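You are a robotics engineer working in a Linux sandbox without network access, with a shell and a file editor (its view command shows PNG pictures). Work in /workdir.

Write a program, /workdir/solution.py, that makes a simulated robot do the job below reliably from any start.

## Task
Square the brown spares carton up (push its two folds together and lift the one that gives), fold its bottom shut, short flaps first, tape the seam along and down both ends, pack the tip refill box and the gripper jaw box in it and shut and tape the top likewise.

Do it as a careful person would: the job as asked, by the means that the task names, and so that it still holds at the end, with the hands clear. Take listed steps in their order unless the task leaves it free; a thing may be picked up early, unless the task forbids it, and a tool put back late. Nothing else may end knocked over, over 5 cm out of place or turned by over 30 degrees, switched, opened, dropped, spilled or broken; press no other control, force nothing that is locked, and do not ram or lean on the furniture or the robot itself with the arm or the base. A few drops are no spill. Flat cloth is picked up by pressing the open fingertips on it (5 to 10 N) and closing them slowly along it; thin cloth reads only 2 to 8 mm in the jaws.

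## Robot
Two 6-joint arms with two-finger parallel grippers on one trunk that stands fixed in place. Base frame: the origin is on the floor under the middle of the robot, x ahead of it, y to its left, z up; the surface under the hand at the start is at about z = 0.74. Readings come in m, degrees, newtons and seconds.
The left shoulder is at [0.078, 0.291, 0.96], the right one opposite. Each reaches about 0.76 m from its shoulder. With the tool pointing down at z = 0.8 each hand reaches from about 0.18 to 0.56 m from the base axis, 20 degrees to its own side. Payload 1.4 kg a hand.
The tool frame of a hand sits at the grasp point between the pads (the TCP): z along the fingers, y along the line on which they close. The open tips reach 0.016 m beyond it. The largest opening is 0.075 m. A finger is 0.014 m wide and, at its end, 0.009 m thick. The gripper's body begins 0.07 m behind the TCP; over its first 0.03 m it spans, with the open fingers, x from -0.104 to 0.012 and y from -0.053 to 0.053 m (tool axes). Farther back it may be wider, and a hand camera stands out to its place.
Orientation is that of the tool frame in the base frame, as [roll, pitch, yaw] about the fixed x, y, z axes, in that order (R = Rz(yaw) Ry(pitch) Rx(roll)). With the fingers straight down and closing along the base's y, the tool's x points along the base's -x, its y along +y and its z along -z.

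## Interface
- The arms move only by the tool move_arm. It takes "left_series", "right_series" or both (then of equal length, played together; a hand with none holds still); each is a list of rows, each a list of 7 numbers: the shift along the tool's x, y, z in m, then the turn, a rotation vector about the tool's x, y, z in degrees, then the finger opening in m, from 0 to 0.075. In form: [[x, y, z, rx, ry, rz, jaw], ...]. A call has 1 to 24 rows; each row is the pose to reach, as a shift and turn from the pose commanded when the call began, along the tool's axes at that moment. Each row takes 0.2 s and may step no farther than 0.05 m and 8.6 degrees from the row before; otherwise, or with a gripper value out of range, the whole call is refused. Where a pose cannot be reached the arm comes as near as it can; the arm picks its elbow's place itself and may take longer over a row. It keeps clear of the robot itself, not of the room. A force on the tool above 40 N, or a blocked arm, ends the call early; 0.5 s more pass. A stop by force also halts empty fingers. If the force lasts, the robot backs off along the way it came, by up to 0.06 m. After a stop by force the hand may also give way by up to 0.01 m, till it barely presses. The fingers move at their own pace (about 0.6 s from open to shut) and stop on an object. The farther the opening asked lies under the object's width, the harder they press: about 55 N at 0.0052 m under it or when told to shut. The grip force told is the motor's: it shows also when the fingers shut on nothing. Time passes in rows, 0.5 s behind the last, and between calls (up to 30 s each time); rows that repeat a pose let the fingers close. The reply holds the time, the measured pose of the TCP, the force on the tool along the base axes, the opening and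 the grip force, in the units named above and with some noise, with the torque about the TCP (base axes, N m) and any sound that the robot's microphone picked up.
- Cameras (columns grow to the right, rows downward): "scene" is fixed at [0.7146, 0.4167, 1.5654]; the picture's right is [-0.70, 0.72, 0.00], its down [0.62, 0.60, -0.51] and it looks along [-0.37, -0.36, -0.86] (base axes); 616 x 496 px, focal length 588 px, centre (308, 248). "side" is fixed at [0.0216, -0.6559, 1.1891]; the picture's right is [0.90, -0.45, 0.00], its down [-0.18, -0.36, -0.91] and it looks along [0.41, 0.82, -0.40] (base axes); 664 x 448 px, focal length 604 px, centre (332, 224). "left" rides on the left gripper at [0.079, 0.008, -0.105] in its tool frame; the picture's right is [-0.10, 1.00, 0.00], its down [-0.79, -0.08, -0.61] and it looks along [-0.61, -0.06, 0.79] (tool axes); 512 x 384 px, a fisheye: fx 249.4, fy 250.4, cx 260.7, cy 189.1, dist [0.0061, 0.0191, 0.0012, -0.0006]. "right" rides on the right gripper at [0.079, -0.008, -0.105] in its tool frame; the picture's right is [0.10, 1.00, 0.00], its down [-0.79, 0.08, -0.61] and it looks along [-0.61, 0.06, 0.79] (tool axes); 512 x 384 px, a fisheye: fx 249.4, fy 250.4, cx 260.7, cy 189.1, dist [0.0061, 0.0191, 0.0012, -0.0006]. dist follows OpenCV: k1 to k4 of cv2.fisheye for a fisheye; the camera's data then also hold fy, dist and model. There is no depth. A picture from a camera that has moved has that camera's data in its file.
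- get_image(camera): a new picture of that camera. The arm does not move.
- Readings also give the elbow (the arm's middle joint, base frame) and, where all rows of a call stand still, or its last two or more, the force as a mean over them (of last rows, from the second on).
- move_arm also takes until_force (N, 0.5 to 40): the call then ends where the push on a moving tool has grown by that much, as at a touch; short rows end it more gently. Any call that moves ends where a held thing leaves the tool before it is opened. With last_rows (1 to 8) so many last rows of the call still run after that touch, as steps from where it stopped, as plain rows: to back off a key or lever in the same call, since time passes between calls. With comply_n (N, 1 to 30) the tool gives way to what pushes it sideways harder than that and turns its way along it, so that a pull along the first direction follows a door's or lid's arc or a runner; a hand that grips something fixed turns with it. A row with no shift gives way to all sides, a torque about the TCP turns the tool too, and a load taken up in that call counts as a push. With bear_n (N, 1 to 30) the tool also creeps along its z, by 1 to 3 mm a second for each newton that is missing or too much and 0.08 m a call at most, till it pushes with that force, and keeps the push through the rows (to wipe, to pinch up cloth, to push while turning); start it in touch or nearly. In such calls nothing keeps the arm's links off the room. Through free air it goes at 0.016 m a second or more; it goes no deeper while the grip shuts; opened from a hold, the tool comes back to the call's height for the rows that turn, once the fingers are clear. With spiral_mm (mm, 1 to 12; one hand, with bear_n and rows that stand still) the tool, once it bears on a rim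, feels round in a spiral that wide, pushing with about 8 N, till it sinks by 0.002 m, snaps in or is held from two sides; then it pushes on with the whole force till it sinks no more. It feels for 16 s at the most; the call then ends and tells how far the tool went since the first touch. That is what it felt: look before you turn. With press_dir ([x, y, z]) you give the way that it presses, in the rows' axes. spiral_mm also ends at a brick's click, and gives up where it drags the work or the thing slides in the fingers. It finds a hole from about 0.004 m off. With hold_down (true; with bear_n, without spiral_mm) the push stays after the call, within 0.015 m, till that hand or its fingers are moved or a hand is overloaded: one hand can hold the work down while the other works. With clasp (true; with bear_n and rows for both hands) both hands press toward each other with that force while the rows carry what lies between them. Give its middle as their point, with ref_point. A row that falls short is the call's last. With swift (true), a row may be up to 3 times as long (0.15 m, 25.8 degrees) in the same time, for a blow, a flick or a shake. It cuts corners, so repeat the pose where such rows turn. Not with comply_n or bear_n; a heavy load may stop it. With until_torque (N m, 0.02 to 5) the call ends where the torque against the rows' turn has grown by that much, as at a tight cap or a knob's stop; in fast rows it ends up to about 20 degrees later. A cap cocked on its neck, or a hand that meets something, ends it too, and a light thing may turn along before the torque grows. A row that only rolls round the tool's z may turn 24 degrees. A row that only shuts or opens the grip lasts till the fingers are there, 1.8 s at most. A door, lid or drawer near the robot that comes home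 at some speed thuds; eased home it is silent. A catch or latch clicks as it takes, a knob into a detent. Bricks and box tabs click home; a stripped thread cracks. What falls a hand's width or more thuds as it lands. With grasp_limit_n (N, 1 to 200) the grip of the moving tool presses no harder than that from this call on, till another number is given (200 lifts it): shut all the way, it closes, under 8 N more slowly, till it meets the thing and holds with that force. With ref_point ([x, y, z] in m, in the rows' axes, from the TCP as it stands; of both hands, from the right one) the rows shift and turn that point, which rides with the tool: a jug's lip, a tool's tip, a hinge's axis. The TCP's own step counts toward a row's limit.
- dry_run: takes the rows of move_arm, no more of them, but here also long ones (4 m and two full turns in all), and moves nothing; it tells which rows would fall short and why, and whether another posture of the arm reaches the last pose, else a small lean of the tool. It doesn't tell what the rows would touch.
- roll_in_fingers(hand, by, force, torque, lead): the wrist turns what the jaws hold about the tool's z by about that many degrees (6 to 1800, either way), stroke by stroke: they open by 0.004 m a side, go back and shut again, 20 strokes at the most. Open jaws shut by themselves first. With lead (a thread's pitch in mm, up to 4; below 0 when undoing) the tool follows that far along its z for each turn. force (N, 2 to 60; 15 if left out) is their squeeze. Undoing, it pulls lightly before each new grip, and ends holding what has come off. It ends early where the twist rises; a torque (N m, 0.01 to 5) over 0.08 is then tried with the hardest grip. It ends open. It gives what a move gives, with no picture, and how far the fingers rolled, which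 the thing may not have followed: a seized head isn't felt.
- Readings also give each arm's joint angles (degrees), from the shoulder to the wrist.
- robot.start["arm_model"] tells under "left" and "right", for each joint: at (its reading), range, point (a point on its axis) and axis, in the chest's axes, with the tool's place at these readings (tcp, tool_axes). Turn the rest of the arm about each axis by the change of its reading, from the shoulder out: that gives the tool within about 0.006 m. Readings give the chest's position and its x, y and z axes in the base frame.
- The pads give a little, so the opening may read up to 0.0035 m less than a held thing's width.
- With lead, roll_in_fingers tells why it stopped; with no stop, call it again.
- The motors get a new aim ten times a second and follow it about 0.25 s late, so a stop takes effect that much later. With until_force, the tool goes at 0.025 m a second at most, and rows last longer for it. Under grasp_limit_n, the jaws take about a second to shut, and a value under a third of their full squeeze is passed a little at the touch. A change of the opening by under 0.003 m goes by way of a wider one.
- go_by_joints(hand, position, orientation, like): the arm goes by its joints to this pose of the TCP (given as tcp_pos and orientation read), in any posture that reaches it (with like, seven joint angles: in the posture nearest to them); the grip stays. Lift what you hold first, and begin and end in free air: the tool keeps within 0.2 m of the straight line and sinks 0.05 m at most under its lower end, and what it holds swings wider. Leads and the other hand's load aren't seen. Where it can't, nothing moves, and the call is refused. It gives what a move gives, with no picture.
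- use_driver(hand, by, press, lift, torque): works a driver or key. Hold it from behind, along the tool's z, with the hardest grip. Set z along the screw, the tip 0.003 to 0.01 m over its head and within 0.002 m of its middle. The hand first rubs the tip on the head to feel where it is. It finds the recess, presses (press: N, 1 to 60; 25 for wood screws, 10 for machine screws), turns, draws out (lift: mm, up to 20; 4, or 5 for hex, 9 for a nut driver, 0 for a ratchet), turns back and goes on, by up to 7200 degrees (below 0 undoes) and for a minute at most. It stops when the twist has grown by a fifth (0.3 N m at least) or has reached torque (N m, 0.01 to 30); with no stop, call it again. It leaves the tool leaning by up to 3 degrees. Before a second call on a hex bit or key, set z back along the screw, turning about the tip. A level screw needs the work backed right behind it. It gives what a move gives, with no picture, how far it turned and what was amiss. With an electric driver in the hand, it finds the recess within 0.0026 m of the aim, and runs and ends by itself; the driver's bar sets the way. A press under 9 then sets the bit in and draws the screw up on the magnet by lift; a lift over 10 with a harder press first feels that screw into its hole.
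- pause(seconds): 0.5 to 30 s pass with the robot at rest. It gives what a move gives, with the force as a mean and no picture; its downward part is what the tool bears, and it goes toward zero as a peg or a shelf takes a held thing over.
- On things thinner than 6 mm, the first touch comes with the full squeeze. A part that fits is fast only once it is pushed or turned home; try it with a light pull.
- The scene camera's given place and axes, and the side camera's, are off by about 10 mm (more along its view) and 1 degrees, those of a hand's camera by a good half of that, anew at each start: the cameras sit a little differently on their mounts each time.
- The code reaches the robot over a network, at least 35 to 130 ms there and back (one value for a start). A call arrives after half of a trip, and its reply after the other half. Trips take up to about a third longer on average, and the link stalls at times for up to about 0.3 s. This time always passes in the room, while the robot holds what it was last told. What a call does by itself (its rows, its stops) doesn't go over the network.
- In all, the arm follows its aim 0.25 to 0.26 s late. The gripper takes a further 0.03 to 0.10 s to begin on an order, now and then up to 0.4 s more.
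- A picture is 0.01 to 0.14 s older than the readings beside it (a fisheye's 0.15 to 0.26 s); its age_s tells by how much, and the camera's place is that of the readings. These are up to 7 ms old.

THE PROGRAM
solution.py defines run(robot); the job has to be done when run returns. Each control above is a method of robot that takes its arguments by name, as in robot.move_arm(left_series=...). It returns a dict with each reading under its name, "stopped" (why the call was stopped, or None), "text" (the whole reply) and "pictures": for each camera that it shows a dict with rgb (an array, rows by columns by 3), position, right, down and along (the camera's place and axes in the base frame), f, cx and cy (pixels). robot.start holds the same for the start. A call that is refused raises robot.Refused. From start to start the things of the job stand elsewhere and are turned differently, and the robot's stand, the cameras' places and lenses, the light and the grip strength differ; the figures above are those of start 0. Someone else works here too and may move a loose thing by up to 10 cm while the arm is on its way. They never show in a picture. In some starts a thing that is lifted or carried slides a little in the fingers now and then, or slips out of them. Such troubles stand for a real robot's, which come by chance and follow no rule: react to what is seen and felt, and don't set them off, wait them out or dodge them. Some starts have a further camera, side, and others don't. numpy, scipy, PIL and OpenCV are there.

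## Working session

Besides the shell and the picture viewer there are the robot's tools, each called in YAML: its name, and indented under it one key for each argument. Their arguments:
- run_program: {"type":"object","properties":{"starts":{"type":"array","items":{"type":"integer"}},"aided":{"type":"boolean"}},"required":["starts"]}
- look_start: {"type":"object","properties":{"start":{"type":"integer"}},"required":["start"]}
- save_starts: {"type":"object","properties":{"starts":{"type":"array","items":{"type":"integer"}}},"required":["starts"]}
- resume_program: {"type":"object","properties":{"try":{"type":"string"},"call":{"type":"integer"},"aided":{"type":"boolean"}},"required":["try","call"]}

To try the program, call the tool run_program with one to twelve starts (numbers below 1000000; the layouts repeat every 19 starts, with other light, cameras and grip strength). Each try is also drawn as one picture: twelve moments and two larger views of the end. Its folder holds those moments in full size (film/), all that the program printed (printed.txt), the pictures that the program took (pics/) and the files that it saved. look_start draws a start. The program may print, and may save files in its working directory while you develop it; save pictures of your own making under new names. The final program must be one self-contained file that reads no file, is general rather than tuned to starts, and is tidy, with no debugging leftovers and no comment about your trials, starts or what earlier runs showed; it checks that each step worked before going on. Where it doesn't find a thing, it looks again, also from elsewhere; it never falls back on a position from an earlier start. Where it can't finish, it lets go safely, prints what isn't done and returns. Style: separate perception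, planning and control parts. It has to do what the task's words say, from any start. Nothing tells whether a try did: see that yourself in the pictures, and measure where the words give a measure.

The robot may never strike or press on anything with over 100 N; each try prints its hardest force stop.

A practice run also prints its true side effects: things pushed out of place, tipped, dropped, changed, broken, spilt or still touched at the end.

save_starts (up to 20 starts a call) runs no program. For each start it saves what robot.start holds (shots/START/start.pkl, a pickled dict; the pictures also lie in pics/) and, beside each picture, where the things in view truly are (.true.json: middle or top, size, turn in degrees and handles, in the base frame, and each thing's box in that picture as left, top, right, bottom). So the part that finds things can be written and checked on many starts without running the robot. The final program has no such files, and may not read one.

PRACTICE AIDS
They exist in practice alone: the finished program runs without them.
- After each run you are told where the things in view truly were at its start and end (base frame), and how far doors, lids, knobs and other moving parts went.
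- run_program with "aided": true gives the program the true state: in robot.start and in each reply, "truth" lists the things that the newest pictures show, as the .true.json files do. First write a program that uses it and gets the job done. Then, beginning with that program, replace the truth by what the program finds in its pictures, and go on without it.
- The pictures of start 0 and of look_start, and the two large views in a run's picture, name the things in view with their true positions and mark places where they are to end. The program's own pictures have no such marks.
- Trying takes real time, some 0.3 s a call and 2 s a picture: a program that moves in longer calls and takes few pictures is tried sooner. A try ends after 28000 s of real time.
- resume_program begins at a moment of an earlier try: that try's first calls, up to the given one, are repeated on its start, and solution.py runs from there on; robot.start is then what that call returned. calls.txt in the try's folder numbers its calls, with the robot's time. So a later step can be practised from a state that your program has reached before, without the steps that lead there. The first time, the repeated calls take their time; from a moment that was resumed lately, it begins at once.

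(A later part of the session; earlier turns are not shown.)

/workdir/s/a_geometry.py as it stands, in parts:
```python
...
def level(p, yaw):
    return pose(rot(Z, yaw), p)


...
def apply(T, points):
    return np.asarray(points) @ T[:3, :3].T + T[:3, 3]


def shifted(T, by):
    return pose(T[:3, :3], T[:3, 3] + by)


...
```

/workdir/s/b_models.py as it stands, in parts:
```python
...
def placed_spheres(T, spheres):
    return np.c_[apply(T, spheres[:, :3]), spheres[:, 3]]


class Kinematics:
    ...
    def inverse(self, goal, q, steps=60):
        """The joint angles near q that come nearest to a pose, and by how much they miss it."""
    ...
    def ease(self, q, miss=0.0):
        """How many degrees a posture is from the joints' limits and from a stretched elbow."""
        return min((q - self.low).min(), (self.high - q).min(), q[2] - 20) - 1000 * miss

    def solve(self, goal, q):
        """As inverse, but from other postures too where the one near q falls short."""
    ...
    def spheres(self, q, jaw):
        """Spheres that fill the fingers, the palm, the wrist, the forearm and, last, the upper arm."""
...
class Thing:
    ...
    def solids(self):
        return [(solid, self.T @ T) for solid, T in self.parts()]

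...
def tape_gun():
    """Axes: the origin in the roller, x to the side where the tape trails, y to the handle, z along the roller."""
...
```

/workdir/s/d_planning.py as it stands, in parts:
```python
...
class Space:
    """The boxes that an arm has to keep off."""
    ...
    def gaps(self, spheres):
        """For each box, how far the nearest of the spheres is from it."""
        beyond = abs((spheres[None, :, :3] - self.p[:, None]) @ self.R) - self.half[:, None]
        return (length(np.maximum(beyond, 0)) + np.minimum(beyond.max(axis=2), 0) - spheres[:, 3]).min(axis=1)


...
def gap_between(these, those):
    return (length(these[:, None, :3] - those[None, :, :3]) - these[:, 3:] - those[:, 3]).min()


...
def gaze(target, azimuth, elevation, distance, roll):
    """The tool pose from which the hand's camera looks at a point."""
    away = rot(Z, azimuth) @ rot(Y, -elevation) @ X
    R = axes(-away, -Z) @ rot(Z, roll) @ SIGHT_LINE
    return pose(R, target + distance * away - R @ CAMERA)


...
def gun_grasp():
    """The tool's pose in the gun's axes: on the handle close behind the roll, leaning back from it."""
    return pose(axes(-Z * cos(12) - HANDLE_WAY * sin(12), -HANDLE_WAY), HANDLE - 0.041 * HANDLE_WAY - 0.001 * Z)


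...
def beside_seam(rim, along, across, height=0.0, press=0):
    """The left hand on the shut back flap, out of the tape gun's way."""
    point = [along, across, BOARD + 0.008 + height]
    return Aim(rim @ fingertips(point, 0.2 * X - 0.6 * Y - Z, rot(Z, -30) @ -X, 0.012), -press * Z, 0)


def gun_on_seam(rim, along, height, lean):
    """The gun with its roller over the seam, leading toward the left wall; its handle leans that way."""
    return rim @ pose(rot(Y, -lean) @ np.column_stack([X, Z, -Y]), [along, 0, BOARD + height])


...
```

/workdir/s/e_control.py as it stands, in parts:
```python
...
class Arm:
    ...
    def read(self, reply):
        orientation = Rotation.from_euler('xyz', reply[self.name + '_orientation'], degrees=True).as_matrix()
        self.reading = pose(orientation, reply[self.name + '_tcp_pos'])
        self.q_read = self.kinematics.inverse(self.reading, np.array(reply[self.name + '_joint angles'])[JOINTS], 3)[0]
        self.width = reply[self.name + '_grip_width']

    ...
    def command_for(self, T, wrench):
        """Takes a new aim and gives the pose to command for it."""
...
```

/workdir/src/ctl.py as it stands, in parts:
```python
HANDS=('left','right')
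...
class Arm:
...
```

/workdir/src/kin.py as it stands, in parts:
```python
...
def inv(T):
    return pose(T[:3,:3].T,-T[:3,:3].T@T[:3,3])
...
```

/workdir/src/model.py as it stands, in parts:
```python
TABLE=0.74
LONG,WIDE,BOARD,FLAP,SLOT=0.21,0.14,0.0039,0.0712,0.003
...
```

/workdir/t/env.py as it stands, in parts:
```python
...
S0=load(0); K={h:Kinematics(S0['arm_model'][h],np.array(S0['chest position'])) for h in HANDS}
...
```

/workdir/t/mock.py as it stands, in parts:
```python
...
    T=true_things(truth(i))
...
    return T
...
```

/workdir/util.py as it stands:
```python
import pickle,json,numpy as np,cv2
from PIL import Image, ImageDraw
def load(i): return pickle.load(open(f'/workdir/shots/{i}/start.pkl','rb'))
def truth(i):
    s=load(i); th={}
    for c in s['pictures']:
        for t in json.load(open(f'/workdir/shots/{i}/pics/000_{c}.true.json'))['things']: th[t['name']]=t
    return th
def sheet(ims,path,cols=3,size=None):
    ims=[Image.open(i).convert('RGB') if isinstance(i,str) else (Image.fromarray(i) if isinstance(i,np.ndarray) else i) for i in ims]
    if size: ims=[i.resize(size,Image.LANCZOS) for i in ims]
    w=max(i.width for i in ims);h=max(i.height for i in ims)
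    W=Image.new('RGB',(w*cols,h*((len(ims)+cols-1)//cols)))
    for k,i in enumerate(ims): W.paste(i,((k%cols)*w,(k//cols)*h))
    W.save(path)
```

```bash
        self.bring(place)
        if self.carton.flap('front') < 40:
            self.bend_front_flap()
        if self.carton.flap('back') < 40:
            self.bend_back_flap()
        self.tape()

    def fold_short_flaps(self):
        """Folds the short flaps far in, since they spring back by two fifths; boxes inside stop the left one early."""
        rim, rig = self.carton.rim(), self.rig
        first = {hand: self.carton.flap(hand) for hand in HANDS}
        last = {'left': 140 if self.packed else 165, 'right': 165}

        def aims(angle, push=0, gap=0.0):
            return [on_short_flap(rim, hand, np.clip(angle, first[hand], last[hand]), push, gap) for hand in HANDS]

        start = int(min(first.values()))
        self.approach(*aims(start, 0, 0.03))
        self.expect(*(self.carton.folded(left=left, right=right) for left, right in (
            (0.6 * last['left'], 97), (50, 97), (90, 50), (50, 50))))
        rig.move(*aims(start), speed=0.05)
        rig.move_both([aims(angle, 2) for angle in range(start + 15, 151, 15)] + [aims(160, 3), aims(165, 5)], speed=0.05)
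        rig.pause(5)
        rig.move_both([aims(120), aims(90), aims(70), aims(70, 0, 0.03)], speed=0.08)
        if min(map(self.find(CARTON).flap, HANDS)) < 70:
            raise Interrupted('a short flap sprang back')

    def bend_front_flap(self):
        """Folds the front flap down once, while the left hand steadies the carton and keeps the short flap under."""
        rim, rig, first = self.carton.rim(), self.rig, self.carton.flap('front')
        angles = np.linspace(first, 88, 7)

        def steady(pull=0):
            return astride_back_flap(rim, 0.0475, 0.003, 0.053, pull)

        self.approach(astride_back_flap(rim, 0.058, 0.10, 0.065), on_long_flap(rim, 'front', first, gap=0.03))
        self.expect(self.carton.folded(front=51), self.carton.folded(front=25))
        rig.move(astride_back_flap(rim, 0.058, 0.003, 0.065), on_long_flap(rim, 'front', first, gap=0.02), speed=0.08)
        rig.settle(*HANDS)
        rig.move(steady(), on_long_flap(rim, 'front', first), speed=0.04)
        rig.move([steady(6 * cos(a)) for a in angles], [on_long_flap(rim, 'front', a, 6) for a in angles], speed=0.04)
        rig.pause(4)
        rig.move([steady(1), steady()], [on_long_flap(rim, 'front', *place) for place in ((70, 3), (50, 0), (45, 0, 0.02))],
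                 speed=0.06)
        rig.move([astride_back_flap(rim, 0.055, height, 0.065) for height in (0.003, 0.095)])
        if self.find(CARTON).flap('front') < 40:
            raise Interrupted('the front flap sprang back')

    def bend_back_flap(self):
        rim, rig, first = self.carton.rim(), self.rig, self.carton.flap('back')
        angles = np.linspace(first, 88, 7)
        self.approach(on_long_flap(rim, 'back', first, gap=0.02), against_front_wall(rim, 0.02))
        self.expect(self.carton.folded(back=51), self.carton.folded(back=25))
        rig.move(on_long_flap(rim, 'back', first), against_front_wall(rim, 0), speed=0.04)
        rig.move([on_long_flap(rim, 'back', a, 6) for a in angles], [against_front_wall(rim, 0, 6 * cos(a)) for a in angles],
                 speed=0.04)
        rig.pause(4)
        rig.move([on_long_flap(rim, 'back', *place) for place in ((70, 3), (50, 0), (45, 0, 0.03))],
                 [against_front_wall(rim, *place) for place in ((0, 1), (0, 0), (0.04, 0))], speed=0.06)
        if self.find(CARTON).flap('back') < 40:
            raise Interrupted('the back flap sprang back')

    def on_seam(self, along, height, lean, forward=0.0, upward=0.0):
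        """The right hand's aim for a place of the gun's roller and a force on it."""
        rim, grasp = self.carton.rim(), self.arms['right'].load.grasp
        return Aim(gun_on_seam(rim, along, height, lean) @ grasp, upward * Z - forward * rim[:3, 0], at=inv(grasp)[:3, 3])

    def measure_grasp(self, hand, pictures):
        """Corrects the pose of what a hand holds by what the pictures show."""
        arm = self.arms[hand]
        others = self.others(arm.load.name)
        seen, verdict = locate(pictures, [self.things[arm.load.name]], others)
        if verdict == 'seen':
            arm.load = arm.load._replace(grasp=inv(seen.T) @ arm.T)

    def tape(self):
        """Holds the long flaps shut and lays one strip up the right wall, along the seam and down the left wall."""
        rig, gun = self.rig, self.on_seam
        if not self.arms['right'].load:
            self.gun_home = self.gun_home or self.things[GUN]
            self.pick('right', self.things[GUN], gun_grasp())
        rig.travel(self.space(), right=gun(0.16, 0.03, -15))
        rig.move(right=gun(0.16, 0.02, -15), speed=0.04)
        pictures = self.view({'left': self.carton.rim()[:3, 3] + [0.05, -0.04, 0]})
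        self.measure_grasp('right', [*pictures, self.cameras.take('right')])
        rim = self.find(CARTON, ['left'], pictures).rim()
        self.approach(on_both_flaps(rim, 50, height=0.03), None)
        self.expect(self.carton.folded(front=90, back=90))
        rig.move([on_both_flaps(rim, angle, 15 * sin(angle) * (angle > 50)) for angle in range(50, 91, 10)], speed=0.04)
        self.confirm(CARTON, ('scene', 'left'))
        rim, wall = self.carton.rim(), LONG / 2 + BOARD + ROLLER
        rig.heard()
        rig.move(right=[gun(0.15, -0.02, -15), gun(0.145, -0.054, -15)], speed=0.06)
        rig.move(right=[gun(wall, -0.053, -15), gun(wall, -0.05, -15, 5.5)], speed=0.04, hold=3)
        rig.move(right=gun(wall, -0.012, -15, 5.5, 1), speed=0.03)
        rig.move(right=[gun(wall, -0.008, -15, 2, 1), gun(wall, 0.02, -15, 0, 1), gun(0.10, 0.02, -15),
                        gun(0.098, ROLLER, -15, 1, -8), gun(0.03, ROLLER, -10, 1.5, -8)], speed=0.04)
        held = self.arms['left'].aim
        rig.move(Aim(), speed=0.04)
        rig.move([shifted(held, rim[:3, :3] @ step) for step in ([-0.01, 0, 0.03], [-0.03, 0.08, 0.03])])
        rig.move(beside_seam(rim, -0.04, 0.09, 0.025), by_joints=True)
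        rig.move(right=[gun(-0.04, ROLLER, 18, 1.5, -8), gun(-0.09, ROLLER, 47, 1.5, -8)], speed=0.04)
        rig.move([beside_seam(rim, 0.01, 0.04, 0.015), beside_seam(rim, 0.01, 0.02)], speed=0.08)
        rig.move(beside_seam(rim, 0.01, 0.02, press=15), speed=0.04)
        rig.move(right=[gun(-0.105, ROLLER, 47, 1.5, -7), gun(-0.108, ROLLER, 47, 1, -1), gun(-0.13, 0.01, 47, 1),
                        gun(-0.132, -0.014, 47), gun(-wall, -0.014, 47), gun(-wall, -0.014, 47, -5.5)], speed=0.04, hold=2)
        rig.move(right=gun(-wall, -0.052, 47, -5.5, -1), speed=0.03)
        rig.heard()
        for lean in (38, 30, 20):
            rig.move(right=gun(-wall, -0.052, lean, -4), speed=0.04)
            if 'snap' in rig.heard():
                break
        rig.move(right=[gun(-wall, -0.052, lean), gun(-0.14, -0.048, lean)], speed=0.04)
        rig.move(Aim(), speed=0.04)
        rig.move(beside_seam(rim, 0, 0.03, 0.03))
        self.find(CARTON, ['left'])

    def park_gun(self):
        if self.arms['right'].load:
            self.put('right', self.free_place(self.gun_home, gun_grasp(), [(rectangle(WORK_AREA), 0)]))

    def return_gun(self):
        if not self.arms['right'].load:
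            if near(self.things[GUN].T, self.gun_home.T, 0.04, 20):
                return
            self.pick('right', self.things[GUN], gun_grasp())
        self.put('right', self.free_place(self.gun_home, gun_grasp(), []))

    # -------------------------------------------------------------------------------------- packing

    def splay(self):
        """Bends the short flaps outward, to make way for the hands."""
        rim, rig = self.carton.rim(), self.rig

        def aims(*place, **more):
            return [in_short_flap(rim, hand, *place, **more) for hand in HANDS]

        self.approach(*aims(0, gap=0.012, height=0.05))
        self.expect(self.carton.folded(left=-26, right=-26))
        rig.move(*aims(0, gap=0.012))
        rig.move_both([aims(angle, 3) for angle in (10, 25, 40, 55)], speed=0.04)
        rig.pause(4)
        rig.move_both([aims(25), aims(0), aims(0, height=0.06)], speed=0.06)
        if max(map(self.find(CARTON).flap, HANDS)) > -12:
            raise Interrupted('a short flap sprang back')

    def pack(self, name, along, across, tilt):
        """Lays a box along one long wall; it goes in tilted, so that the hand keeps clear of that wall."""
        self.bring(FOLDING_PLACE)
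        if max(map(self.carton.flap, HANDS)) > -12:
            self.splay()
        hand, rig = self.hand_for(name), self.rig
        arm = self.arms[hand]
        rig.travel(self.space(), **{OTHER[hand]: at_rest(OTHER[hand])})
        if not arm.load:
            space = self.space(name)
            if packing_grasp(arm, self.things[name], along, space)[0] < 3:
                self.shift(name, [], lambda place: packing_grasp(arm, place, along, space)[0] > 10)
            self.pick(hand, *packing_grasp(arm, self.things[name], along, space)[1:])

        def inside(share, height, lean=0.0):
            return in_carton(self.carton, self.things[name], hand, along, share * across, height, lean * tilt)

        rig.travel(self.space(), **{hand: inside(0.3, 0.19) @ arm.load.grasp})
        self.measure_grasp(hand, [self.cameras.take(camera) for camera in ('scene', hand)])
        self.confirm(CARTON, ('scene', hand))
        grasp = arm.load.grasp
        rig.move(**{hand: [inside(0.3, 0.18) @ grasp, inside(0.4, 0.12, 0.3) @ grasp]}, speed=0.06)
        rig.settle(hand)
        rig.move(**{hand: [inside(0.75, 0.05, 1) @ grasp, inside(1, 0.002, 1) @ grasp]}, speed=0.04)
        self.things[name] = self.things[name].at(inside(1, 0))
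        self.release(hand, self.things[name].size[1] + 0.006)
        self.expect(self.carton)
        rig.move(**{hand: [inside(0.75, 0.03, 1) @ grasp, inside(0.2, 0.10) @ grasp, inside(0, 0.17) @ grasp]}, speed=0.06)
        self.packed.append(name)
        self.cameras.take(hand)
        self.find(CARTON)

    # -------------------------------------------------------------------------------------- giving up

    def let_go(self):
        """Sets down what the hands hold and takes them away, as far as that can be done."""
        try:
            self.back_off()
            for hand, arm in self.arms.items():
                if arm.load:
                    thing = self.things[arm.load.name]
                    lying = self.gun_home if thing.name == GUN else thing.at(
                        level(thing.T[:3, 3], yaw_of(thing.T)), resting=True)
                    self.put(hand, self.free_place(lying, arm.load.grasp, []))
            self.withdraw()
        except (Interrupted, Failed) as reason:
            print(f'The hands could not be cleared: {reason}.')


def run(robot):
    job = Job(robot)
    steps = job.steps()
    for number, (_, step) in enumerate(steps):
        try:
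            job.attempt(step)
        except Failed as reason:
            job.let_go()
            print(f'Gave up: {reason}. Not done: {"; ".join(text for text, _ in steps[number:])}.')
            return
    print('The carton is packed, shut and taped.')
E
python3 - <<'E'
def sub(f,a,b,n=1):
    s=open(f).read(); assert a in s,(f,a); open(f,'w').write(s.replace(a,b) if n==0 else s.replace(a,b,n))
import os; os.chdir('/workdir')
sub('s/b_models.py',"""class Thing:
    \"\"\"Something made""","""# How a thing is held: its width between the fingers, the grip's force, its weight and where that acts, and its bulk.
Grip = namedtuple('Grip', 'width force weight balance spheres')


class Thing:
    \"\"\"Something made""")
sub('s/b_models.py',"""    def __init__(self, name, parts, T=np.eye(4)):
        self.name, self.T, self.angles, self.resting = name, T, {}, True""","""    def __init__(self, name, parts, T=np.eye(4), grip=None):
        self.name, self.T, self.grip, self.angles, self.resting = name, T, grip, {}, True""")
sub('s/b_models.py',"""        super().__init__(name, [(block(*size, colour), np.eye(4))])
        self.size = np.array(size)
        self.spheres = np.array([(x, 0, 0, 0.03) for x in np.linspace(-1, 1, 4) * (size[0] / 2 - 0.015)])
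""","""        spheres = np.array([(x, 0, 0, 0.03) for x in np.linspace(-1, 1, 4) * (size[0] / 2 - 0.015)])
        super().__init__(name, [(block(*size, colour), np.eye(4))], grip=Grip(size[1], 25, 1.0, NONE, spheres))
        self.size = np.array(size)
""")
s=open('s/b_models.py').read()
a=s.index("GUN_WEIGHT, GUN_BALANCE"); b=s.index("def leaflet")
blk=s[a:b]; s=s[:a]+s[b:]
blk=blk.split('\n',1)[1].rstrip()+'\n'
s=s.replace("HANDLE_WIDTH = 0.022\n",blk).replace("pose(p=[0.02, 0.06, 0]))])","pose(p=[0.02, 0.06, 0]))],\n        grip=Grip(0.022, 200, 4.3, np.array([0.035, 0.125, 0]), GUN_SPHERES))")
open('s/b_models.py','w').write(s)
sub('s/e_control.py',"'name grasp spheres weight balance'","'name grasp grip'")
sub('s/e_control.py',"self.load.spheres","self.load.grip.spheres")
sub('s/e_control.py',"self.load.balance","self.load.grip.balance")
sub('s/e_control.py',"self.load.weight","self.load.grip.weight")
E
cat > build.sh <<'E'
#!/bin/bash
# ./build.sh [dev files...] -> solution.py
cd /workdir; cat s/[a-z]_*.py "$@" > solution.py
E
chmod +x build.sh
cat > t/mock.py <<'E'
exec(open('/workdir/t/env.py').read())
FOUND=pickle.load(open('/workdir/tmp/found.pkl','rb'))
class Mock:
    class Refused(Exception): pass
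    def __init__(s,i):
        s.start=load(i); s.cur=dict(s.start); s.n=0; s.job=None; s.notes={}; s.pics=0
        s.cmd={h:pose(Rotation.from_euler('xyz',s.start[h+'_orientation'],degrees=True).as_matrix(),s.start[h+'_tcp_pos']) for h in K}
    def note(s,kind,val):
        f=sys._getframe(1); names=[]
        while f:
            if f.f_code.co_filename.endswith('f_job.py') and f.f_code.co_name not in('attempt','run','<lambda>'): names.append(f'{f.f_code.co_name}:{f.f_lineno}')
            f=f.f_back
        k=('<'.join(names[:2]),kind); s.notes[k]=min(s.notes.get(k,9e9),val)
    def move_arm(s,**kw):
        s.cur=dict(s.cur,pictures={},stopped=None,text=''); s.n+=1
        track={h:[(np.array(s.cur[h+'_joint angles'])[JOINTS],s.cur[h+'_grip_width'])] for h in K}
        for h in K:
            rows=kw.get(h+'_series')
            if not rows: continue
            q=track[h][0][0]; P=np.eye(4)
            for r in rows:
                D=twist(np.array(r[:6])); d,a=apart(P,D); P=D
                assert d<=0.05 and a<=8.6
                q,e=K[h].inverse(s.cmd[h]@D,q); track[h].append((q,r[6]))
                if e>2e-3: s.note(h+' unreachable',-1000*e)
            s.cmd[h]=T=s.cmd[h]@D; w=r[6]; arm=s.job.arms[h]
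            if w==0 and 'grasp_limit_n' in kw: w=min((t for t in s.job.others() if t.grip),key=lambda t:length(t.corners().mean(0)-T[:3,3])).grip.width
            elif arm.load: w=arm.load.grip.width
            s.cur.update({h+'_tcp_pos':list(T[:3,3]),h+'_orientation':list(Rotation.from_matrix(T[:3,:3]).as_euler('xyz',degrees=True)),h+'_joint angles':list(np.insert(q,2,0)),h+'_grip_width':w})
            e=K[h].inverse(arm.aim,arm.q_aim)[1]
            if e>2e-3: s.note(h+' aim unreachable',-1000*e)
        held=[a.load.name for a in s.job.arms.values() if a.load]; caller=sys._getframe(3).f_code.co_name
        spaces={t.name:Space(t.solids()) for t in s.job.things.values() if t.name not in held and t.name not in s.job.packed and (t.name!='carton' and t.name not in s.job.doubts or caller=='travel')}
        for i in range(1,max(map(len,track.values()))):
            S={}
            for h in K:
                q,w=track[h][min(i,len(track[h])-1)]; arm=s.job.arms[h]; S[h]=K[h].spheres(q,w)
                if arm.load: S[h]=np.vstack([placed_spheres(K[h].forward(q)@inv(arm.load.grasp),arm.load.grip.spheres),S[h]])
                if len(track[h])>1:
                    for n,sp in spaces.items():
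                        g=sp.gaps(S[h][:-UPPER_ARM])
                        if g[:-3].min()<0.008: s.note(h+' near '+n,1000*g[:-3].min())
                    g=Space([]).gaps(S[h][:-UPPER_ARM])[:2].min()
                    if g<0.005: s.note(h+' near stand',1000*g)
            g=gap_between(*S.values())
            if g<0.004: s.note('arms',1000*g)
        s.cur['t']+=0.5+0.2*(max(map(len,track.values()))-1); return s.cur
    def pause(s,seconds): s.cur['t']+=seconds; return s.cur
class Cams:
    def __init__(s,r): s.r=r; s.mounts={'scene':camera_pose(r.start['pictures']['scene'])}
    def take(s,n): s.r.pics+=1
def layout(i):
    T=true_things(truth(i))
    for n,t in(('carton',Carton()),('leaflet',leaflet()),('tape gun',tape_gun()),(REFILLS,Box(REFILLS,(0.135,0.052,0.042),'yellow')),(JAWS,Box(JAWS,(0.125,0.05,0.036),'blue'))):
        if n not in T:
            if FOUND[i,n][0,3]<2: T[n]=t.at(FOUND[i,n])
            else: print('no',n)
    return T
def locate(pictures,guesses,*a): return guesses[0],'seen'
_route=route
def route(*a,**k):
    r=_route(*a,**k)
    if r[0]>0.005: M.note('route lack '+a[0].name,-1000*r[0])
    return r
class MockJob(Job):
    def __init__(s,robot):
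        _Job.__init__(s,robot); robot.job=s; s.cameras=Cams(robot)
    def calibrate(s):
        s.things[CARTON]=carton=TT[CARTON]; s.find(CARTON); space=s.space()
        for hand,arm in s.arms.items():
            s.rig.travel(space,**{OTHER[hand]:at_rest(OTHER[hand])}); P=calibration_poses(arm,s.arms[OTHER[hand]],carton.T[:3,3],space)
            if len(P)<9: M.note('few views',len(P))
            for T in P: s.rig.travel(space,**{hand:T})
    def survey(s):
        for x,y in((0.4,0.42),(0.6,0.18)):
            if len(s.view({hand:(x,y*SIDE[hand],TABLE) for hand in HANDS}))<3: M.note('no survey view',x)
        s.things.update(TT); s.unseen=[]
    def shift(s,name,*a):
        b=s.things[name]; _Job.shift(s,name,*a); print(' shift',name,err(s.things[name],b),end=';')
    def push_folds(s):
        s.things[CARTON]=s.carton.laid(s.carton.footing(),11); _Job.push_folds(s)
    def attempt(s,step): return step()
_Job=Job; Job=MockJob
for i in map(int,sys.argv[1].split(',')):
    M=Mock(i); TT=layout(i); t0=time.time(); print('==',i,end=' ')
    try: run(M)
    finally:
        print(f'   calls {M.n} pics {M.pics} t {M.cur["t"]:.0f} cpu {time.time()-t0:.0f} gun {err(M.job.things[GUN],TT[GUN])} place {M.job.carton.T[:2,3].round(3).tolist()}')
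        for (w,k),v in M.notes.items(): print('  ',w,k,round(v))
E
export OMP_NUM_THREADS=1 OPENBLAS_NUM_THREADS=1; python3 t/mock.py 1
```

```text
== 1  shift tip refill box 0,60,0; shift gripper jaw box 20,-80,0; shift tape gun 0,-140,0; shift gripper jaw box 0,0,-30;The carton is packed, shut and taped.
   calls 453 pics 167 t 908 cpu 54 gun 0,0,0 place [0.42, -0.025]
    no survey view 1
   tape:511<close_end:412 arms -11
   tape:516<close_end:412 arms 3
   tape:519<close_end:412 arms -2
   tape:520<close_end:412 arms -2
   tape:521<close_end:412 left aim unreachable -12
   view:51<find:61 arms -6
   release:146<pack:578 left near tip refill box -11
   release:147<pack:578 left near tip refill box -5
   pack:580 left near tip refill box 1
   release:146<pack:578 right near gripper jaw box -22
   release:147<pack:578 right near gripper jaw box 0
   pack:580 right near gripper jaw box 6
```

```bash
cd /workdir && export OMP_NUM_THREADS=1 OPENBLAS_NUM_THREADS=1; sed -i "s/t.name not in s.job.packed and/t.name not in s.job.packed and not(t.grip and t.T[2,3]>0.7 and length((t.T-s.job.carton.T)[:2,3])<0.06) and/" t/mock.py; sed -n '509,523p' s/f_job.py; (python3 t/mock.py 0,2,3,4,5,6,7,8,9 > tmp/m1.txt 2>&1 &) ; python3 t/mock.py 10,11,12,13,14,15,16,17,18 > tmp/m2.txt 2>&1; sleep 20; cat tmp/m1.txt tmp/m2.txt | grep -v 'tape:5[12]\|no survey' | cut -c1-220
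```

```text
        rig.move([beside_seam(rim, 0.01, 0.04, 0.015), beside_seam(rim, 0.01, 0.02)], speed=0.08)
        rig.move(beside_seam(rim, 0.01, 0.02, press=15), speed=0.04)
        rig.move(right=[gun(-0.105, ROLLER, 47, 1.5, -7), gun(-0.108, ROLLER, 47, 1, -1), gun(-0.13, 0.01, 47, 1),
                        gun(-0.132, -0.014, 47), gun(-wall, -0.014, 47), gun(-wall, -0.014, 47, -5.5)], speed=0.04, hold=2)
        rig.move(right=gun(-wall, -0.052, 47, -5.5, -1), speed=0.03)
        rig.heard()
        for lean in (38, 30, 20):
            rig.move(right=gun(-wall, -0.052, lean, -4), speed=0.04)
            if 'snap' in rig.heard():
                break
        rig.move(right=[gun(-wall, -0.052, lean), gun(-0.14, -0.048, lean)], speed=0.04)
        rig.move(Aim(), speed=0.04)
        rig.move(beside_seam(rim, 0, 0.03, 0.03))
        self.find(CARTON, ['left'])

== 0  shift tip refill box 0,80,30; shift gripper jaw box 80,-60,-60; shift tape gun 0,-140,0; shift gripper jaw box 0,0,-30;The carton is packed, shut and taped.
   calls 452 pics 167 t 909 cpu 56 gun 0,0,0 place [0.42, -0.025]
   drag:273<square_up:256 right near stand 1
   view:51<find:61 arms -6
   pack:570 left aim unreachable -19
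== 2  shift tip refill box 40,200,30;The carton is packed, shut and taped.
   calls 405 pics 155 t 841 cpu 51 gun 0,20,0 place [0.42, -0.025]
   view:51<find:61 arms -9
   put:153<return_gun:533 arms -1
== 3  shift tip refill box 0,80,0; shift gripper jaw box 20,-80,-0; shift tape gun 0,-180,-15;The carton is packed, shut and taped.
   calls 435 pics 163 t 882 cpu 63 gun 0,0,0 place [0.42, -0.025]
   view:51<find:61 arms -6
   pack:570 left aim unreachable -19
== 4  shift tip refill box 0,100,0; shift gripper jaw box 0,-40,-60; shift tape gun 0,-180,-15;The carton is packed, shut and taped.
   calls 435 pics 163 t 900 cpu 71 gun 0,0,0 place [0.375, -0.025]
   view:51<find:61 arms -6
   put:153<park_gun:526 route lack right -12
   pack:570 left aim unreachable -19
   put:153<return_gun:533 route lack right -9
== 5  shift tip refill box 0,140,-30; shift gripper jaw box 0,-20,60; shift tape gun 260,0,-15;The carton is packed, shut and taped.
   calls 436 pics 163 t 909 cpu 76 gun 0,0,0 place [0.42, -0.025]
   view:51<find:61 arms -6
   put:153<park_gun:526 route lack right -8
   pack:570 left aim unreachable -19
   pack:570 right aim unreachable -32
no leaflet
== 6  shift gripper jaw box 0,-180,30; shift tape gun 0,-180,-15;The carton is packed, shut and taped.
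   calls 421 pics 159 t 875 cpu 57 gun 0,0,0 place [0.42, -0.025]
   drag:270<square_up:256 right near stand 1
   drag:273<square_up:256 right near stand 4
   view:51<find:61 arms -7
   pack:570 left aim unreachable -19
   pack:570 right aim unreachable -32
== 7  shift tip refill box 0,80,0; shift gripper jaw box 0,-200,-30; shift tape gun 0,-180,-15;The carton is packed, shut and taped.
   calls 434 pics 163 t 897 cpu 52 gun 0,0,0 place [0.42, -0.025]
   view:51<find:61 arms -6
   pack:570 left aim unreachable -19
   pack:570 right aim unreachable -32
no leaflet
== 8  shift tip refill box 40,200,-30; shift tape gun 0,-40,0; shift tip refill box -20,0,0; shift gripper jaw box -120,0,-30;The carton is packed, shut and taped.
   calls 450 pics 167 t 903 cpu 85 gun 0,0,0 place [0.42, -0.025]
   view:51<find:61 arms -6
   put:153<return_gun:533 arms 0
== 9  shift tip refill box 0,60,0; shift gripper jaw box 0,-160,-0; shift tape gun 40,-140,0;The carton is packed, shut and taped.
   calls 435 pics 163 t 883 cpu 51 gun 0,0,0 place [0.405, -0.025]
   view:51<find:61 arms -7
   put:153<park_gun:526 route lack right -13
   pack:570 left aim unreachable -19
   pack:570 right aim unreachable -32
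   put:153<return_gun:533 route lack right -6
no leaflet
== 10  shift tip refill box 0,160,0; shift tape gun 0,-80,-15;The carton is packed, shut and taped.
   calls 421 pics 159 t 875 cpu 55 gun 0,0,0 place [0.42, -0.025]
   view:51<find:61 arms -7
   pack:570 left aim unreachable -19
   put:153<return_gun:533 arms 0
== 11  shift tip refill box 0,100,-60; shift gripper jaw box 0,0,30; shift tape gun 0,-80,-15;The carton is packed, shut and taped.
   calls 436 pics 163 t 894 cpu 53 gun 0,0,0 place [0.42, -0.025]
   view:51<find:61 arms -6
== 12  shift tip refill box 0,40,-60; shift gripper jaw box 0,-100,30; shift tape gun 40,-140,0;The carton is packed, shut and taped.
   calls 436 pics 163 t 908 cpu 67 gun 0,0,0 place [0.39, -0.025]
   view:51<find:61 arms -7
   put:153<park_gun:526 route lack right -13
   pack:570 right aim unreachable -32
   put:153<return_gun:533 route lack right -12
== 13  shift tip refill box 0,80,30; shift gripper jaw box 0,-40,0; shift tape gun 40,-40,0;The carton is packed, shut and taped.
   calls 437 pics 163 t 899 cpu 68 gun 0,0,0 place [0.39, -0.025]
   view:51<find:61 arms -7
   put:153<park_gun:526 route lack right -13
   pack:570 left aim unreachable -19
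   pack:570 right aim unreachable -32
   put:153<return_gun:533 route lack right -12
== 14  shift tip refill box 0,80,0; shift tape gun 0,-180,-15; shift gripper jaw box -40,0,0;The carton is packed, shut and taped.
   calls 433 pics 163 t 878 cpu 80 gun 0,0,0 place [0.42, -0.025]
   view:51<find:61 arms -6
   pack:570 left aim unreachable -19
== 15  shift tip refill box 0,60,-90; shift tape gun 40,-40,0; shift tip refill box -40,-20,0;The carton is packed, shut and taped.
   calls 432 pics 163 t 881 cpu 64 gun 0,0,0 place [0.39, -0.025]
   view:51<find:61 arms -4
   put:153<park_gun:526 route lack right -13
   pack:570 right aim unreachable -32
   put:153<return_gun:533 route lack right -12
== 16  shift tip refill box 0,180,30; shift tape gun 0,-80,-15; shift gripper jaw box -40,0,0;The carton is packed, shut and taped.
   calls 430 pics 163 t 864 cpu 52 gun 0,0,0 place [0.42, -0.025]
   view:51<find:61 arms -6
   put:153<park_gun:526 route lack right -13
   pack:570 left aim unreachable -19
   put:153<return_gun:533 arms 0
== 17  shift tip refill box 0,100,-60; shift gripper jaw box 0,0,60; shift tape gun 0,-80,-15; shift gripper jaw box -20,0,-30;The carton is packed, shut and taped.
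   calls 439 pics 161 t 879 cpu 64 gun 0,0,0 place [0.375, -0.025]
   approach:234<roll:348 left near stand 1
   approach:235<roll:348 left near stand 1
   roll:351<stand:342 left near stand -2
   roll:352<stand:342 left near stand 4
   roll:353<stand:342 left near stand 1
   view:51<find:61 arms -6
   put:153<park_gun:526 route lack right -12
   pack:570 left aim unreachable -19
   put:153<return_gun:533 route lack right -12
== 18  shift tip refill box 0,40,-60; shift tape gun 0,-140,0;The carton is packed, shut and taped.
   calls 422 pics 159 t 882 cpu 51 gun 0,0,0 place [0.375, -0.025]
   view:51<find:61 arms -6
   put:153<park_gun:526 route lack right -12
   pack:570 right aim unreachable -32
   tape:499<close_end:412 right near leaflet -2
   put:153<return_gun:533 route lack right -11
```

```bash
cd /workdir && export OMP_NUM_THREADS=1 OPENBLAS_NUM_THREADS=1; grep -h 'tape:5[12]' tmp/m1.txt tmp/m2.txt | sort | uniq -c | sort -k2 | awk '{print}' | head -40; python3 - <<'E'
exec(open('/workdir/t/env.py').read())
print(K['left'].low,K['left'].high)
A={h:Arm(h,S0) for h in HANDS}; sp=Space(UNSEEN)
for tgt in((0.6,0.18,TABLE),(0.4,0.42,TABLE),(0.7,0.0,0.85),(0.68,0.4,TABLE),(0.3,0.55,TABLE)):
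  for az,el in((180,66),(140,66),(100,70),(-140,66),(180,50),(150,45),(105,45),(130,30),(150,55)):
    T=gaze(np.array(tgt),az,el,0.42,0); q,m=K['left'].inverse(T,RELAXED,20); print(round(K['left'].ease(q,m)),round(1000*sp.gaps(K['left'].spheres(q,0.075)[:-6]).min()),end=' | ')
  print()
E
```

```text
     11    tape:511<close_end:412 arms -11
      1    tape:511<close_end:412 arms 2
      3    tape:511<close_end:412 right near stand -23
      3    tape:511<close_end:412 right near stand -8
      3    tape:513<close_end:412 right near stand 1
     11    tape:516<close_end:412 arms 3
     11    tape:519<close_end:412 arms -2
      1    tape:519<close_end:412 arms 3
     10    tape:520<close_end:412 arms -2
      1    tape:520<close_end:412 arms -3
      1    tape:520<close_end:412 arms 3
     11    tape:521<close_end:412 left aim unreachable -12
[-148.  -88.    2.  -88.    2. -118.] [173. 118. 175.  88. 178. 118.]
-75 -16 | -74 -29 | -74 -25 | -71 -26 | 26 43 | 35 29 | -52 -51 | 44 24 | 11 4 | 
5 139 | 1 113 | -19 79 | 5 113 | 23 140 | 15 122 | -131 142 | -23 92 | 11 161 | 
-172 0 | -170 -11 | -212 -12 | -198 -9 | -78 27 | -32 14 | -101 -13 | 28 -14 | -96 4 | 
-70 -40 | -81 -39 | -111 -55 | -74 -56 | 16 -15 | 4 0 | -127 -20 | -45 26 | -33 -17 | 
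4 172 | -8 197 | -40 184 | 6 179 | 14 134 | -4 150 | -190 151 | -169 107 | 1 177 | 
```

```bash
cd /workdir && export OMP_NUM_THREADS=1 OPENBLAS_NUM_THREADS=1; python3 - <<'E'
src=open('/workdir/t/mock.py').read(); exec(src[:src.index('class MockJob')])
for i in range(19):
    T=layout(i)
    if 'leaflet' not in T: continue
    L=T['leaflet']; sp=Space(L.solids()); c=L.solids()[0]; foot=apply(c[1],[[-0.21,-0.153,0],[0.21,-0.153,0]])[:,:2]
    out=[]
    for place in(TAPING_PLACE,shifted(TAPING_PLACE,[-0.015,0,0]),shifted(TAPING_PLACE,[-0.015,-0.04,0]),shifted(TAPING_PLACE,[-0.0,0.04,0]),level([0.405,-0.025,TABLE],-40)):
        g=[sp.gaps(placed_spheres(gun_on_seam(shifted(place,h*Z),al,-0.05,lean),GUN_SPHERES))[:2].min() for h,al,lean in((0.105,0.145,-15),(0.105,0.135,-8),(0.172,0.145,-15))]
        g.append(sp.gaps(placed_spheres(place,np.array([[LONG/2,WIDE/2,0.0,0.005]])))[:2].min())
        out.append(' '.join(f'{1000*x:4.0f}' for x in g))
    print(f'{i:2d}',' '.join(f'{x:5.2f}' for x in foot.ravel()),'|',' | '.join(out))
A=Arm('right',S0); A.load=Load('g',gun_grasp(),tape_gun().grip); A.jaw=0.022
for x,yaw in((0.42,-34),(0.405,-34),(0.39,-34),(0.405,-40),(0.39,-40)):
  for lean in(47,43):
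    T=gun_on_seam(level([x,-0.025,TABLE+0.105],yaw),-0.125,-0.052,lean)@gun_grasp(); q=A.kinematics.solve(T,RELAXED)[0]; S=A.spheres(q); g=np.array([Space([]).gaps(s[None])[0] for s in S]); print(x,yaw,lean,round(1000*g.min()),g.argmin(),len(S),(S[g.argmin()]*1000).round())
E
```

```text
 0  0.56  0.25  0.65 -0.16 |   66   82   99   65 |   78   95  112   80 |   87  102  120   89 |   58   74   91   56 |   94  109  127   83
 1  0.64  0.32  0.65 -0.10 |   81   94  112   96 |   93  106  124  111 |  112  119  142  111 |   69   87  102   95 |  113  121  143  112
 2  0.63  0.09  0.62 -0.33 |   46   66   80   74 |   59   79   93   89 |   59   79   92   89 |   46   66   80   74 |   72   90  105   90
 3  0.62  0.40  0.63 -0.02 |  103  106  130   75 |  114  117  141   90 |  139  140  165   99 |   81   87  112   75 |  127  129  156   92
 4  0.62  0.24  0.55 -0.17 |  -12   10   21   26 |    1   23   34   41 |   -1   17   31   34 |   -7   16   27   32 |   10   31   44   39
 5  0.56  0.10  0.63 -0.32 |   28   46   62   32 |   41   58   75   47 |   47   64   80   53 |   23   40   57   26 |   56   72   89   49
no leaflet
 7  0.54  0.37  0.61 -0.04 |   80   84  110   54 |   91   95  121   69 |  115  116  143   76 |   60   68   93   47 |  104  106  135   72
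no leaflet
 9  0.62  0.22  0.60 -0.20 |   23   43   56   53 |   36   56   69   68 |   34   55   67   66 |   25   45   58   55 |   48   67   81   68
no leaflet
11  0.63  0.18  0.61 -0.24 |   40   60   73   72 |   53   73   86   87 |   51   72   85   85 |   41   62   75   74 |   65   84   98   87
12  0.60  0.24  0.58 -0.18 |    9   30   43   36 |   22   43   56   51 |   22   41   56   50 |   11   31   44   38 |   34   53   68   52
13  0.61  0.14  0.55 -0.28 |   -1   20   32   34 |   12   33   45   48 |    7   29   41   44 |    3   25   36   38 |   22   42   56   48
14  0.62  0.32  0.61 -0.10 |   51   62   79   62 |   62   74   91   77 |   81   87  112   76 |   37   55   70   63 |   81   89  111   78
15  0.59  0.18  0.58 -0.24 |    9   29   43   33 |   22   42   56   48 |   22   42   55   47 |   10   30   43   33 |   35   53   68   48
16  0.73  0.22  0.59 -0.18 |   27   51   61   88 |   40   64   73  103 |   29   53   62   90 |   38   62   72  101 |   46   69   79   99
17  0.57  0.23  0.56 -0.19 |   -6   15   28   16 |    7   28   41   31 |    8   27   41   30 |   -5   15   29   16 |   20   38   54   31
18  0.59  0.22  0.52 -0.19 |  -18  -15   -3   -3 |  -16   -2   10   11 |  -18   -7    4    5 |  -17   -9    2    3 |  -14    7   19   10
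0.42 -34 47 21 59 105 [175.  -7. 899.  21.]
0.42 -34 43 29 59 105 [181. -11. 905.  21.]
0.405 -34 47 20 59 105 [160.  -7. 899.  21.]
0.405 -34 43 26 59 105 [166. -11. 905.  21.]
0.39 -34 47 20 59 105 [145.  -7. 899.  21.]
0.39 -34 43 26 59 105 [151. -11. 905.  21.]
0.405 -40 47 20 59 105 [163.  19. 899.  21.]
0.405 -40 43 26 59 105 [169.  14. 905.  21.]
0.39 -40 47 20 59 105 [148.  19. 899.  21.]
0.39 -40 43 26 59 105 [154.  14. 905.  21.]
```

```bash
cd /workdir && export OMP_NUM_THREADS=1 OPENBLAS_NUM_THREADS=1; cat > t/station.py <<'E'
exec(open('/workdir/t/env.py').read())
R=Arm('right',S0); L=Arm('left',S0); R.load=Load('g',gun_grasp(),tape_gun().grip); R.jaw=0.022; L.jaw=0
def cmd(A,aim):
    A.q_aim=A.kinematics.solve(aim.T,RELAXED)[0]; A.ways*=0; w=np.r_[aim.force,np.cross(aim.T[:3,:3]@aim.at,aim.force)]; q0=A.q_aim; e=A.kinematics.ease(q0,A.kinematics.inverse(aim.T,q0)[1])
    return A.kinematics.inverse(A.command_for(aim.T,w),q0)[0],q0,e
for x,y,yaw in((0.42,-0.025,-34),(0.405,-0.025,-34),(0.39,-0.025,-34),(0.405,-0.025,-38),(0.39,-0.025,-38),(0.39,0.01,-34),(0.39,0.01,-38),(0.39,-0.05,-30),(0.42,-0.025,-30)):
  print(x,y,yaw)
  for h in(0.105,0.172):
    rim=level([x,y,TABLE+h],yaw); g=gun_grasp(); out=[]
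    ql,ql0,el=cmd(L,beside_seam(rim,0.01,0.02,press=15))
    for al,hh,lean,f,u in((0.1215,-0.05,-15,5.5,0),(0.15,0.02,-15,0,0),(-0.105,ROLLER,47,1.5,-7),(-0.132,-0.014,47,0,0),(-0.1215,-0.052,47,-5.5,-1),(-0.1215,-0.052,25,-4,0)):
        q,q0,e=cmd(R,Aim(gun_on_seam(rim,al,hh,lean)@g,u*Z-f*rim[:3,0],at=inv(g)[:3,3]))
        S=R.kinematics.spheres(q,0.022); out.append(f"e{e:3.0f} st{1000*Space([]).gaps(S[:-6])[0]:4.0f}"+(f" cmd{1000*gap_between(S,L.kinematics.spheres(ql,0)):4.0f} true{1000*gap_between(R.spheres(q0,True),L.spheres(ql0,True)):4.0f}" if al<0 else ''))
    print('  ',round(el),' | '.join(out))
E
python3 t/station.py
```

```text
0.42 -0.025 -34
   25 e 38 st 284 | e 36 st 307 | e 38 st  73 cmd  50 true  16 | e 36 st  73 cmd  39 true  18 | e 25 st  40 cmd  63 true  31 | e 32 st  91 cmd  48 true  25
   7 e 38 st 309 | e 36 st 308 | e 47 st 138 cmd   6 true   8 | e 45 st 142 cmd   8 true  19 | e 41 st 106 cmd  31 true  14 | e 41 st 150 cmd  18 true   4
0.405 -0.025 -34
   29 e 38 st 276 | e 36 st 310 | e 38 st  71 cmd  59 true  21 | e 37 st  72 cmd  48 true  23 | e 26 st  36 cmd  72 true  35 | e 31 st  81 cmd  56 true  38
   14 e 38 st 301 | e 36 st 313 | e 46 st 137 cmd  19 true  21 | e 42 st 141 cmd  18 true  21 | e 41 st 103 cmd  54 true  19 | e 40 st 143 cmd  34 true   8
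0.39 -0.025 -34
   33 e 38 st 262 | e 36 st 312 | e 38 st  72 cmd  63 true  27 | e 37 st  72 cmd  54 true  27 | e 27 st  34 cmd  77 true  40 | e 31 st  72 cmd  65 true  45
   18 e 38 st 287 | e 36 st 318 | e 43 st 138 cmd  32 true  26 | e 40 st 140 cmd  29 true  25 | e 41 st 103 cmd  64 true  27 | e 40 st 137 cmd  48 true  16
0.405 -0.025 -38
   24 e 42 st 266 | e 39 st 311 | e 43 st  72 cmd  38 true  -1 | e 39 st  72 cmd  28 true   0 | e 29 st  36 cmd  49 true  14 | e 36 st  79 cmd  37 true  18
   7 e 42 st 291 | e 39 st 319 | e 43 st 138 cmd  -2 true   0 | e 39 st 141 cmd   1 true   1 | e 41 st 104 cmd  31 true  -3 | e 44 st 141 cmd  14 true  -9
0.39 -0.025 -38
   28 e 42 st 251 | e 39 st 312 | e 40 st  72 cmd  43 true   4 | e 37 st  72 cmd  34 true   3 | e 30 st  35 cmd  55 true  19 | e 35 st  71 cmd  47 true  30
   13 e 42 st 277 | e 39 st 323 | e 40 st 138 cmd  11 true   7 | e 37 st 140 cmd   8 true   4 | e 38 st 103 cmd  42 true   3 | e 44 st 136 cmd  29 true  -4
0.39 0.01 -34
   33 e 43 st 263 | e 40 st 311 | e 43 st  71 cmd  45 true   8 | e 40 st  73 cmd  35 true   3 | e 31 st  35 cmd  52 true  19 | e 39 st  73 cmd  57 true  37
   19 e 43 st 289 | e 40 st 318 | e 44 st 137 cmd  22 true  10 | e 40 st 141 cmd  12 true   4 | e 41 st 103 cmd  41 true   6 | e 47 st 138 cmd  40 true   6
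0.39 0.01 -38
   29 e 47 st 253 | e 44 st 311 | e 40 st  71 cmd  23 true -13 | e 37 st  73 cmd  14 true -21 | e 34 st  35 cmd  31 true   1 | e 43 st  72 cmd  39 true  21
   15 e 47 st 279 | e 44 st 323 | e 40 st 137 cmd   2 true  -8 | e 37 st 141 cmd  -6 true -17 | e 38 st 104 cmd  18 true -15 | e 52 st 137 cmd  22 true -13
0.39 -0.05 -30
   36 e 32 st 271 | e 30 st 310 | e 27 st  72 cmd  92 true  65 | e 28 st  70 cmd  84 true  69 | e 21 st  34 cmd 115 true  75 | e 21 st  74 cmd  88 true  45
   21 e 32 st 296 | e 30 st 312 | e 37 st 138 cmd  54 true  55 | e 36 st 139 cmd  52 true  64 | e 30 st 102 cmd  89 true  64 | e 32 st 139 cmd  68 true  45
0.42 -0.025 -30
   30 e 35 st 287 | e 33 st 300 | e 33 st  72 cmd  72 true  39 | e 33 st  73 cmd  59 true  42 | e 22 st  41 cmd  87 true  54 | e 28 st  94 cmd  67 true  45
   14 e 35 st 306 | e 33 st 300 | e 41 st 137 cmd  29 true  31 | e 40 st 142 cmd  25 true  39 | e 35 st 107 cmd  56 true  37 | e 37 st 153 cmd  39 true  21
```

```bash
cd /workdir && export OMP_NUM_THREADS=1 OPENBLAS_NUM_THREADS=1; cat >> t/station.py <<'E'
print()
for x,y,yaw in((0.42,-0.025,-34),(0.39,-0.025,-34),(0.39,-0.05,-30),(0.40,-0.04,-32)):
  for h in(0.105,0.172):
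    rim=level([x,y,TABLE+h],yaw); g=gun_grasp(); out=[]
    for al,hh,lean,f,u in((-0.105,ROLLER,47,1.5,-7),(-0.132,-0.014,47,0,0),(-0.1215,-0.014,47,-5.5,0),(-0.1215,-0.052,47,-5.5,-1)):
        q,q0,e=cmd(R,Aim(gun_on_seam(rim,al,hh,lean)@g,u*Z-f*rim[:3,0],at=inv(g)[:3,3]))
        for qq in(q,q0):
            S=R.spheres(qq); G=np.array([Space([]).gaps(s[None])[:2] for s in S]); out.append(f'{(1000*G.min(0)).round()} {G.argmin(0)}')
    print(x,y,yaw,h,*out,q0.round())
E
python3 t/station.py | tail -8
```

```text
0.42 -0.025 -34 0.105 [73. 40.] [59 64] [88. 42.] [59 64] [73. 22.] [59 64] [58. 22.] [59 64] [81. 38.] [59 64] [59. 30.] [59 64] [40. 38.] [50 64] [22. 30.] [59 64] [ 88.  23. 139. -62. 132. -49.]
0.42 -0.025 -34 0.172 [136.  40.] [98 64] [153.  42.] [59 64] [142.  22.] [59 64] [125.  22.] [59 64] [149.  38.] [59 64] [125.  30.] [59 64] [106.  38.] [59 64] [88. 30.] [59 64] [ 88.  10. 134. -45. 132. -49.]
0.39 -0.025 -34 0.105 [72. 16.] [59 54] [84. 18.] [59 54] [72. -4.] [59 54] [58. -4.] [59 54] [76. 13.] [59 54] [58.  5.] [59 54] [34. 13.] [59 54] [20.  5.] [59 54] [ 93.  23. 139. -61. 137. -48.]
0.39 -0.025 -34 0.172 [110.  16.] [75 54] [135.  18.] [75 54] [116.  -4.] [75 54] [103.  -4.] [75 54] [145.  13.] [59 54] [110.   5.] [98 54] [103.  13.] [59 54] [86.  5.] [98 54] [ 93.  10. 134. -44. 137. -48.]
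0.39 -0.05 -30 0.105 [72. 16.] [59 54] [84. 17.] [59 54] [70. -7.] [59 54] [54. -7.] [88 54] [76.  9.] [59 54] [58.  2.] [59 54] [34.  9.] [59 54] [20.  2.] [59 54] [ 95.  16. 151. -67. 134. -48.]
0.39 -0.05 -30 0.172 [107.  16.] [75 54] [132.  17.] [75 54] [113.  -7.] [75 54] [100.  -7.] [96 54] [142.   9.] [98 54] [106.   2.] [98 54] [102.   9.] [59 54] [81.  2.] [98 54] [ 95.  -0. 145. -46. 134. -48.]
0.4 -0.04 -32 0.105 [71. 25.] [59 54] [84. 27.] [59 54] [71.  4.] [59 54] [58.  4.] [59 54] [77. 21.] [59 54] [58. 13.] [59 54] [35. 21.] [59 54] [20. 13.] [59 54] [ 92.  19. 145. -65. 134. -49.]
0.4 -0.04 -32 0.172 [117.  25.] [75 54] [142.  27.] [75 54] [124.   4.] [75 54] [109.   4.] [98 54] [145.  21.] [59 54] [115.  13.] [98 54] [103.  21.] [59 54] [87. 13.] [59 54] [ 92.   4. 141. -46. 134. -49.]
```

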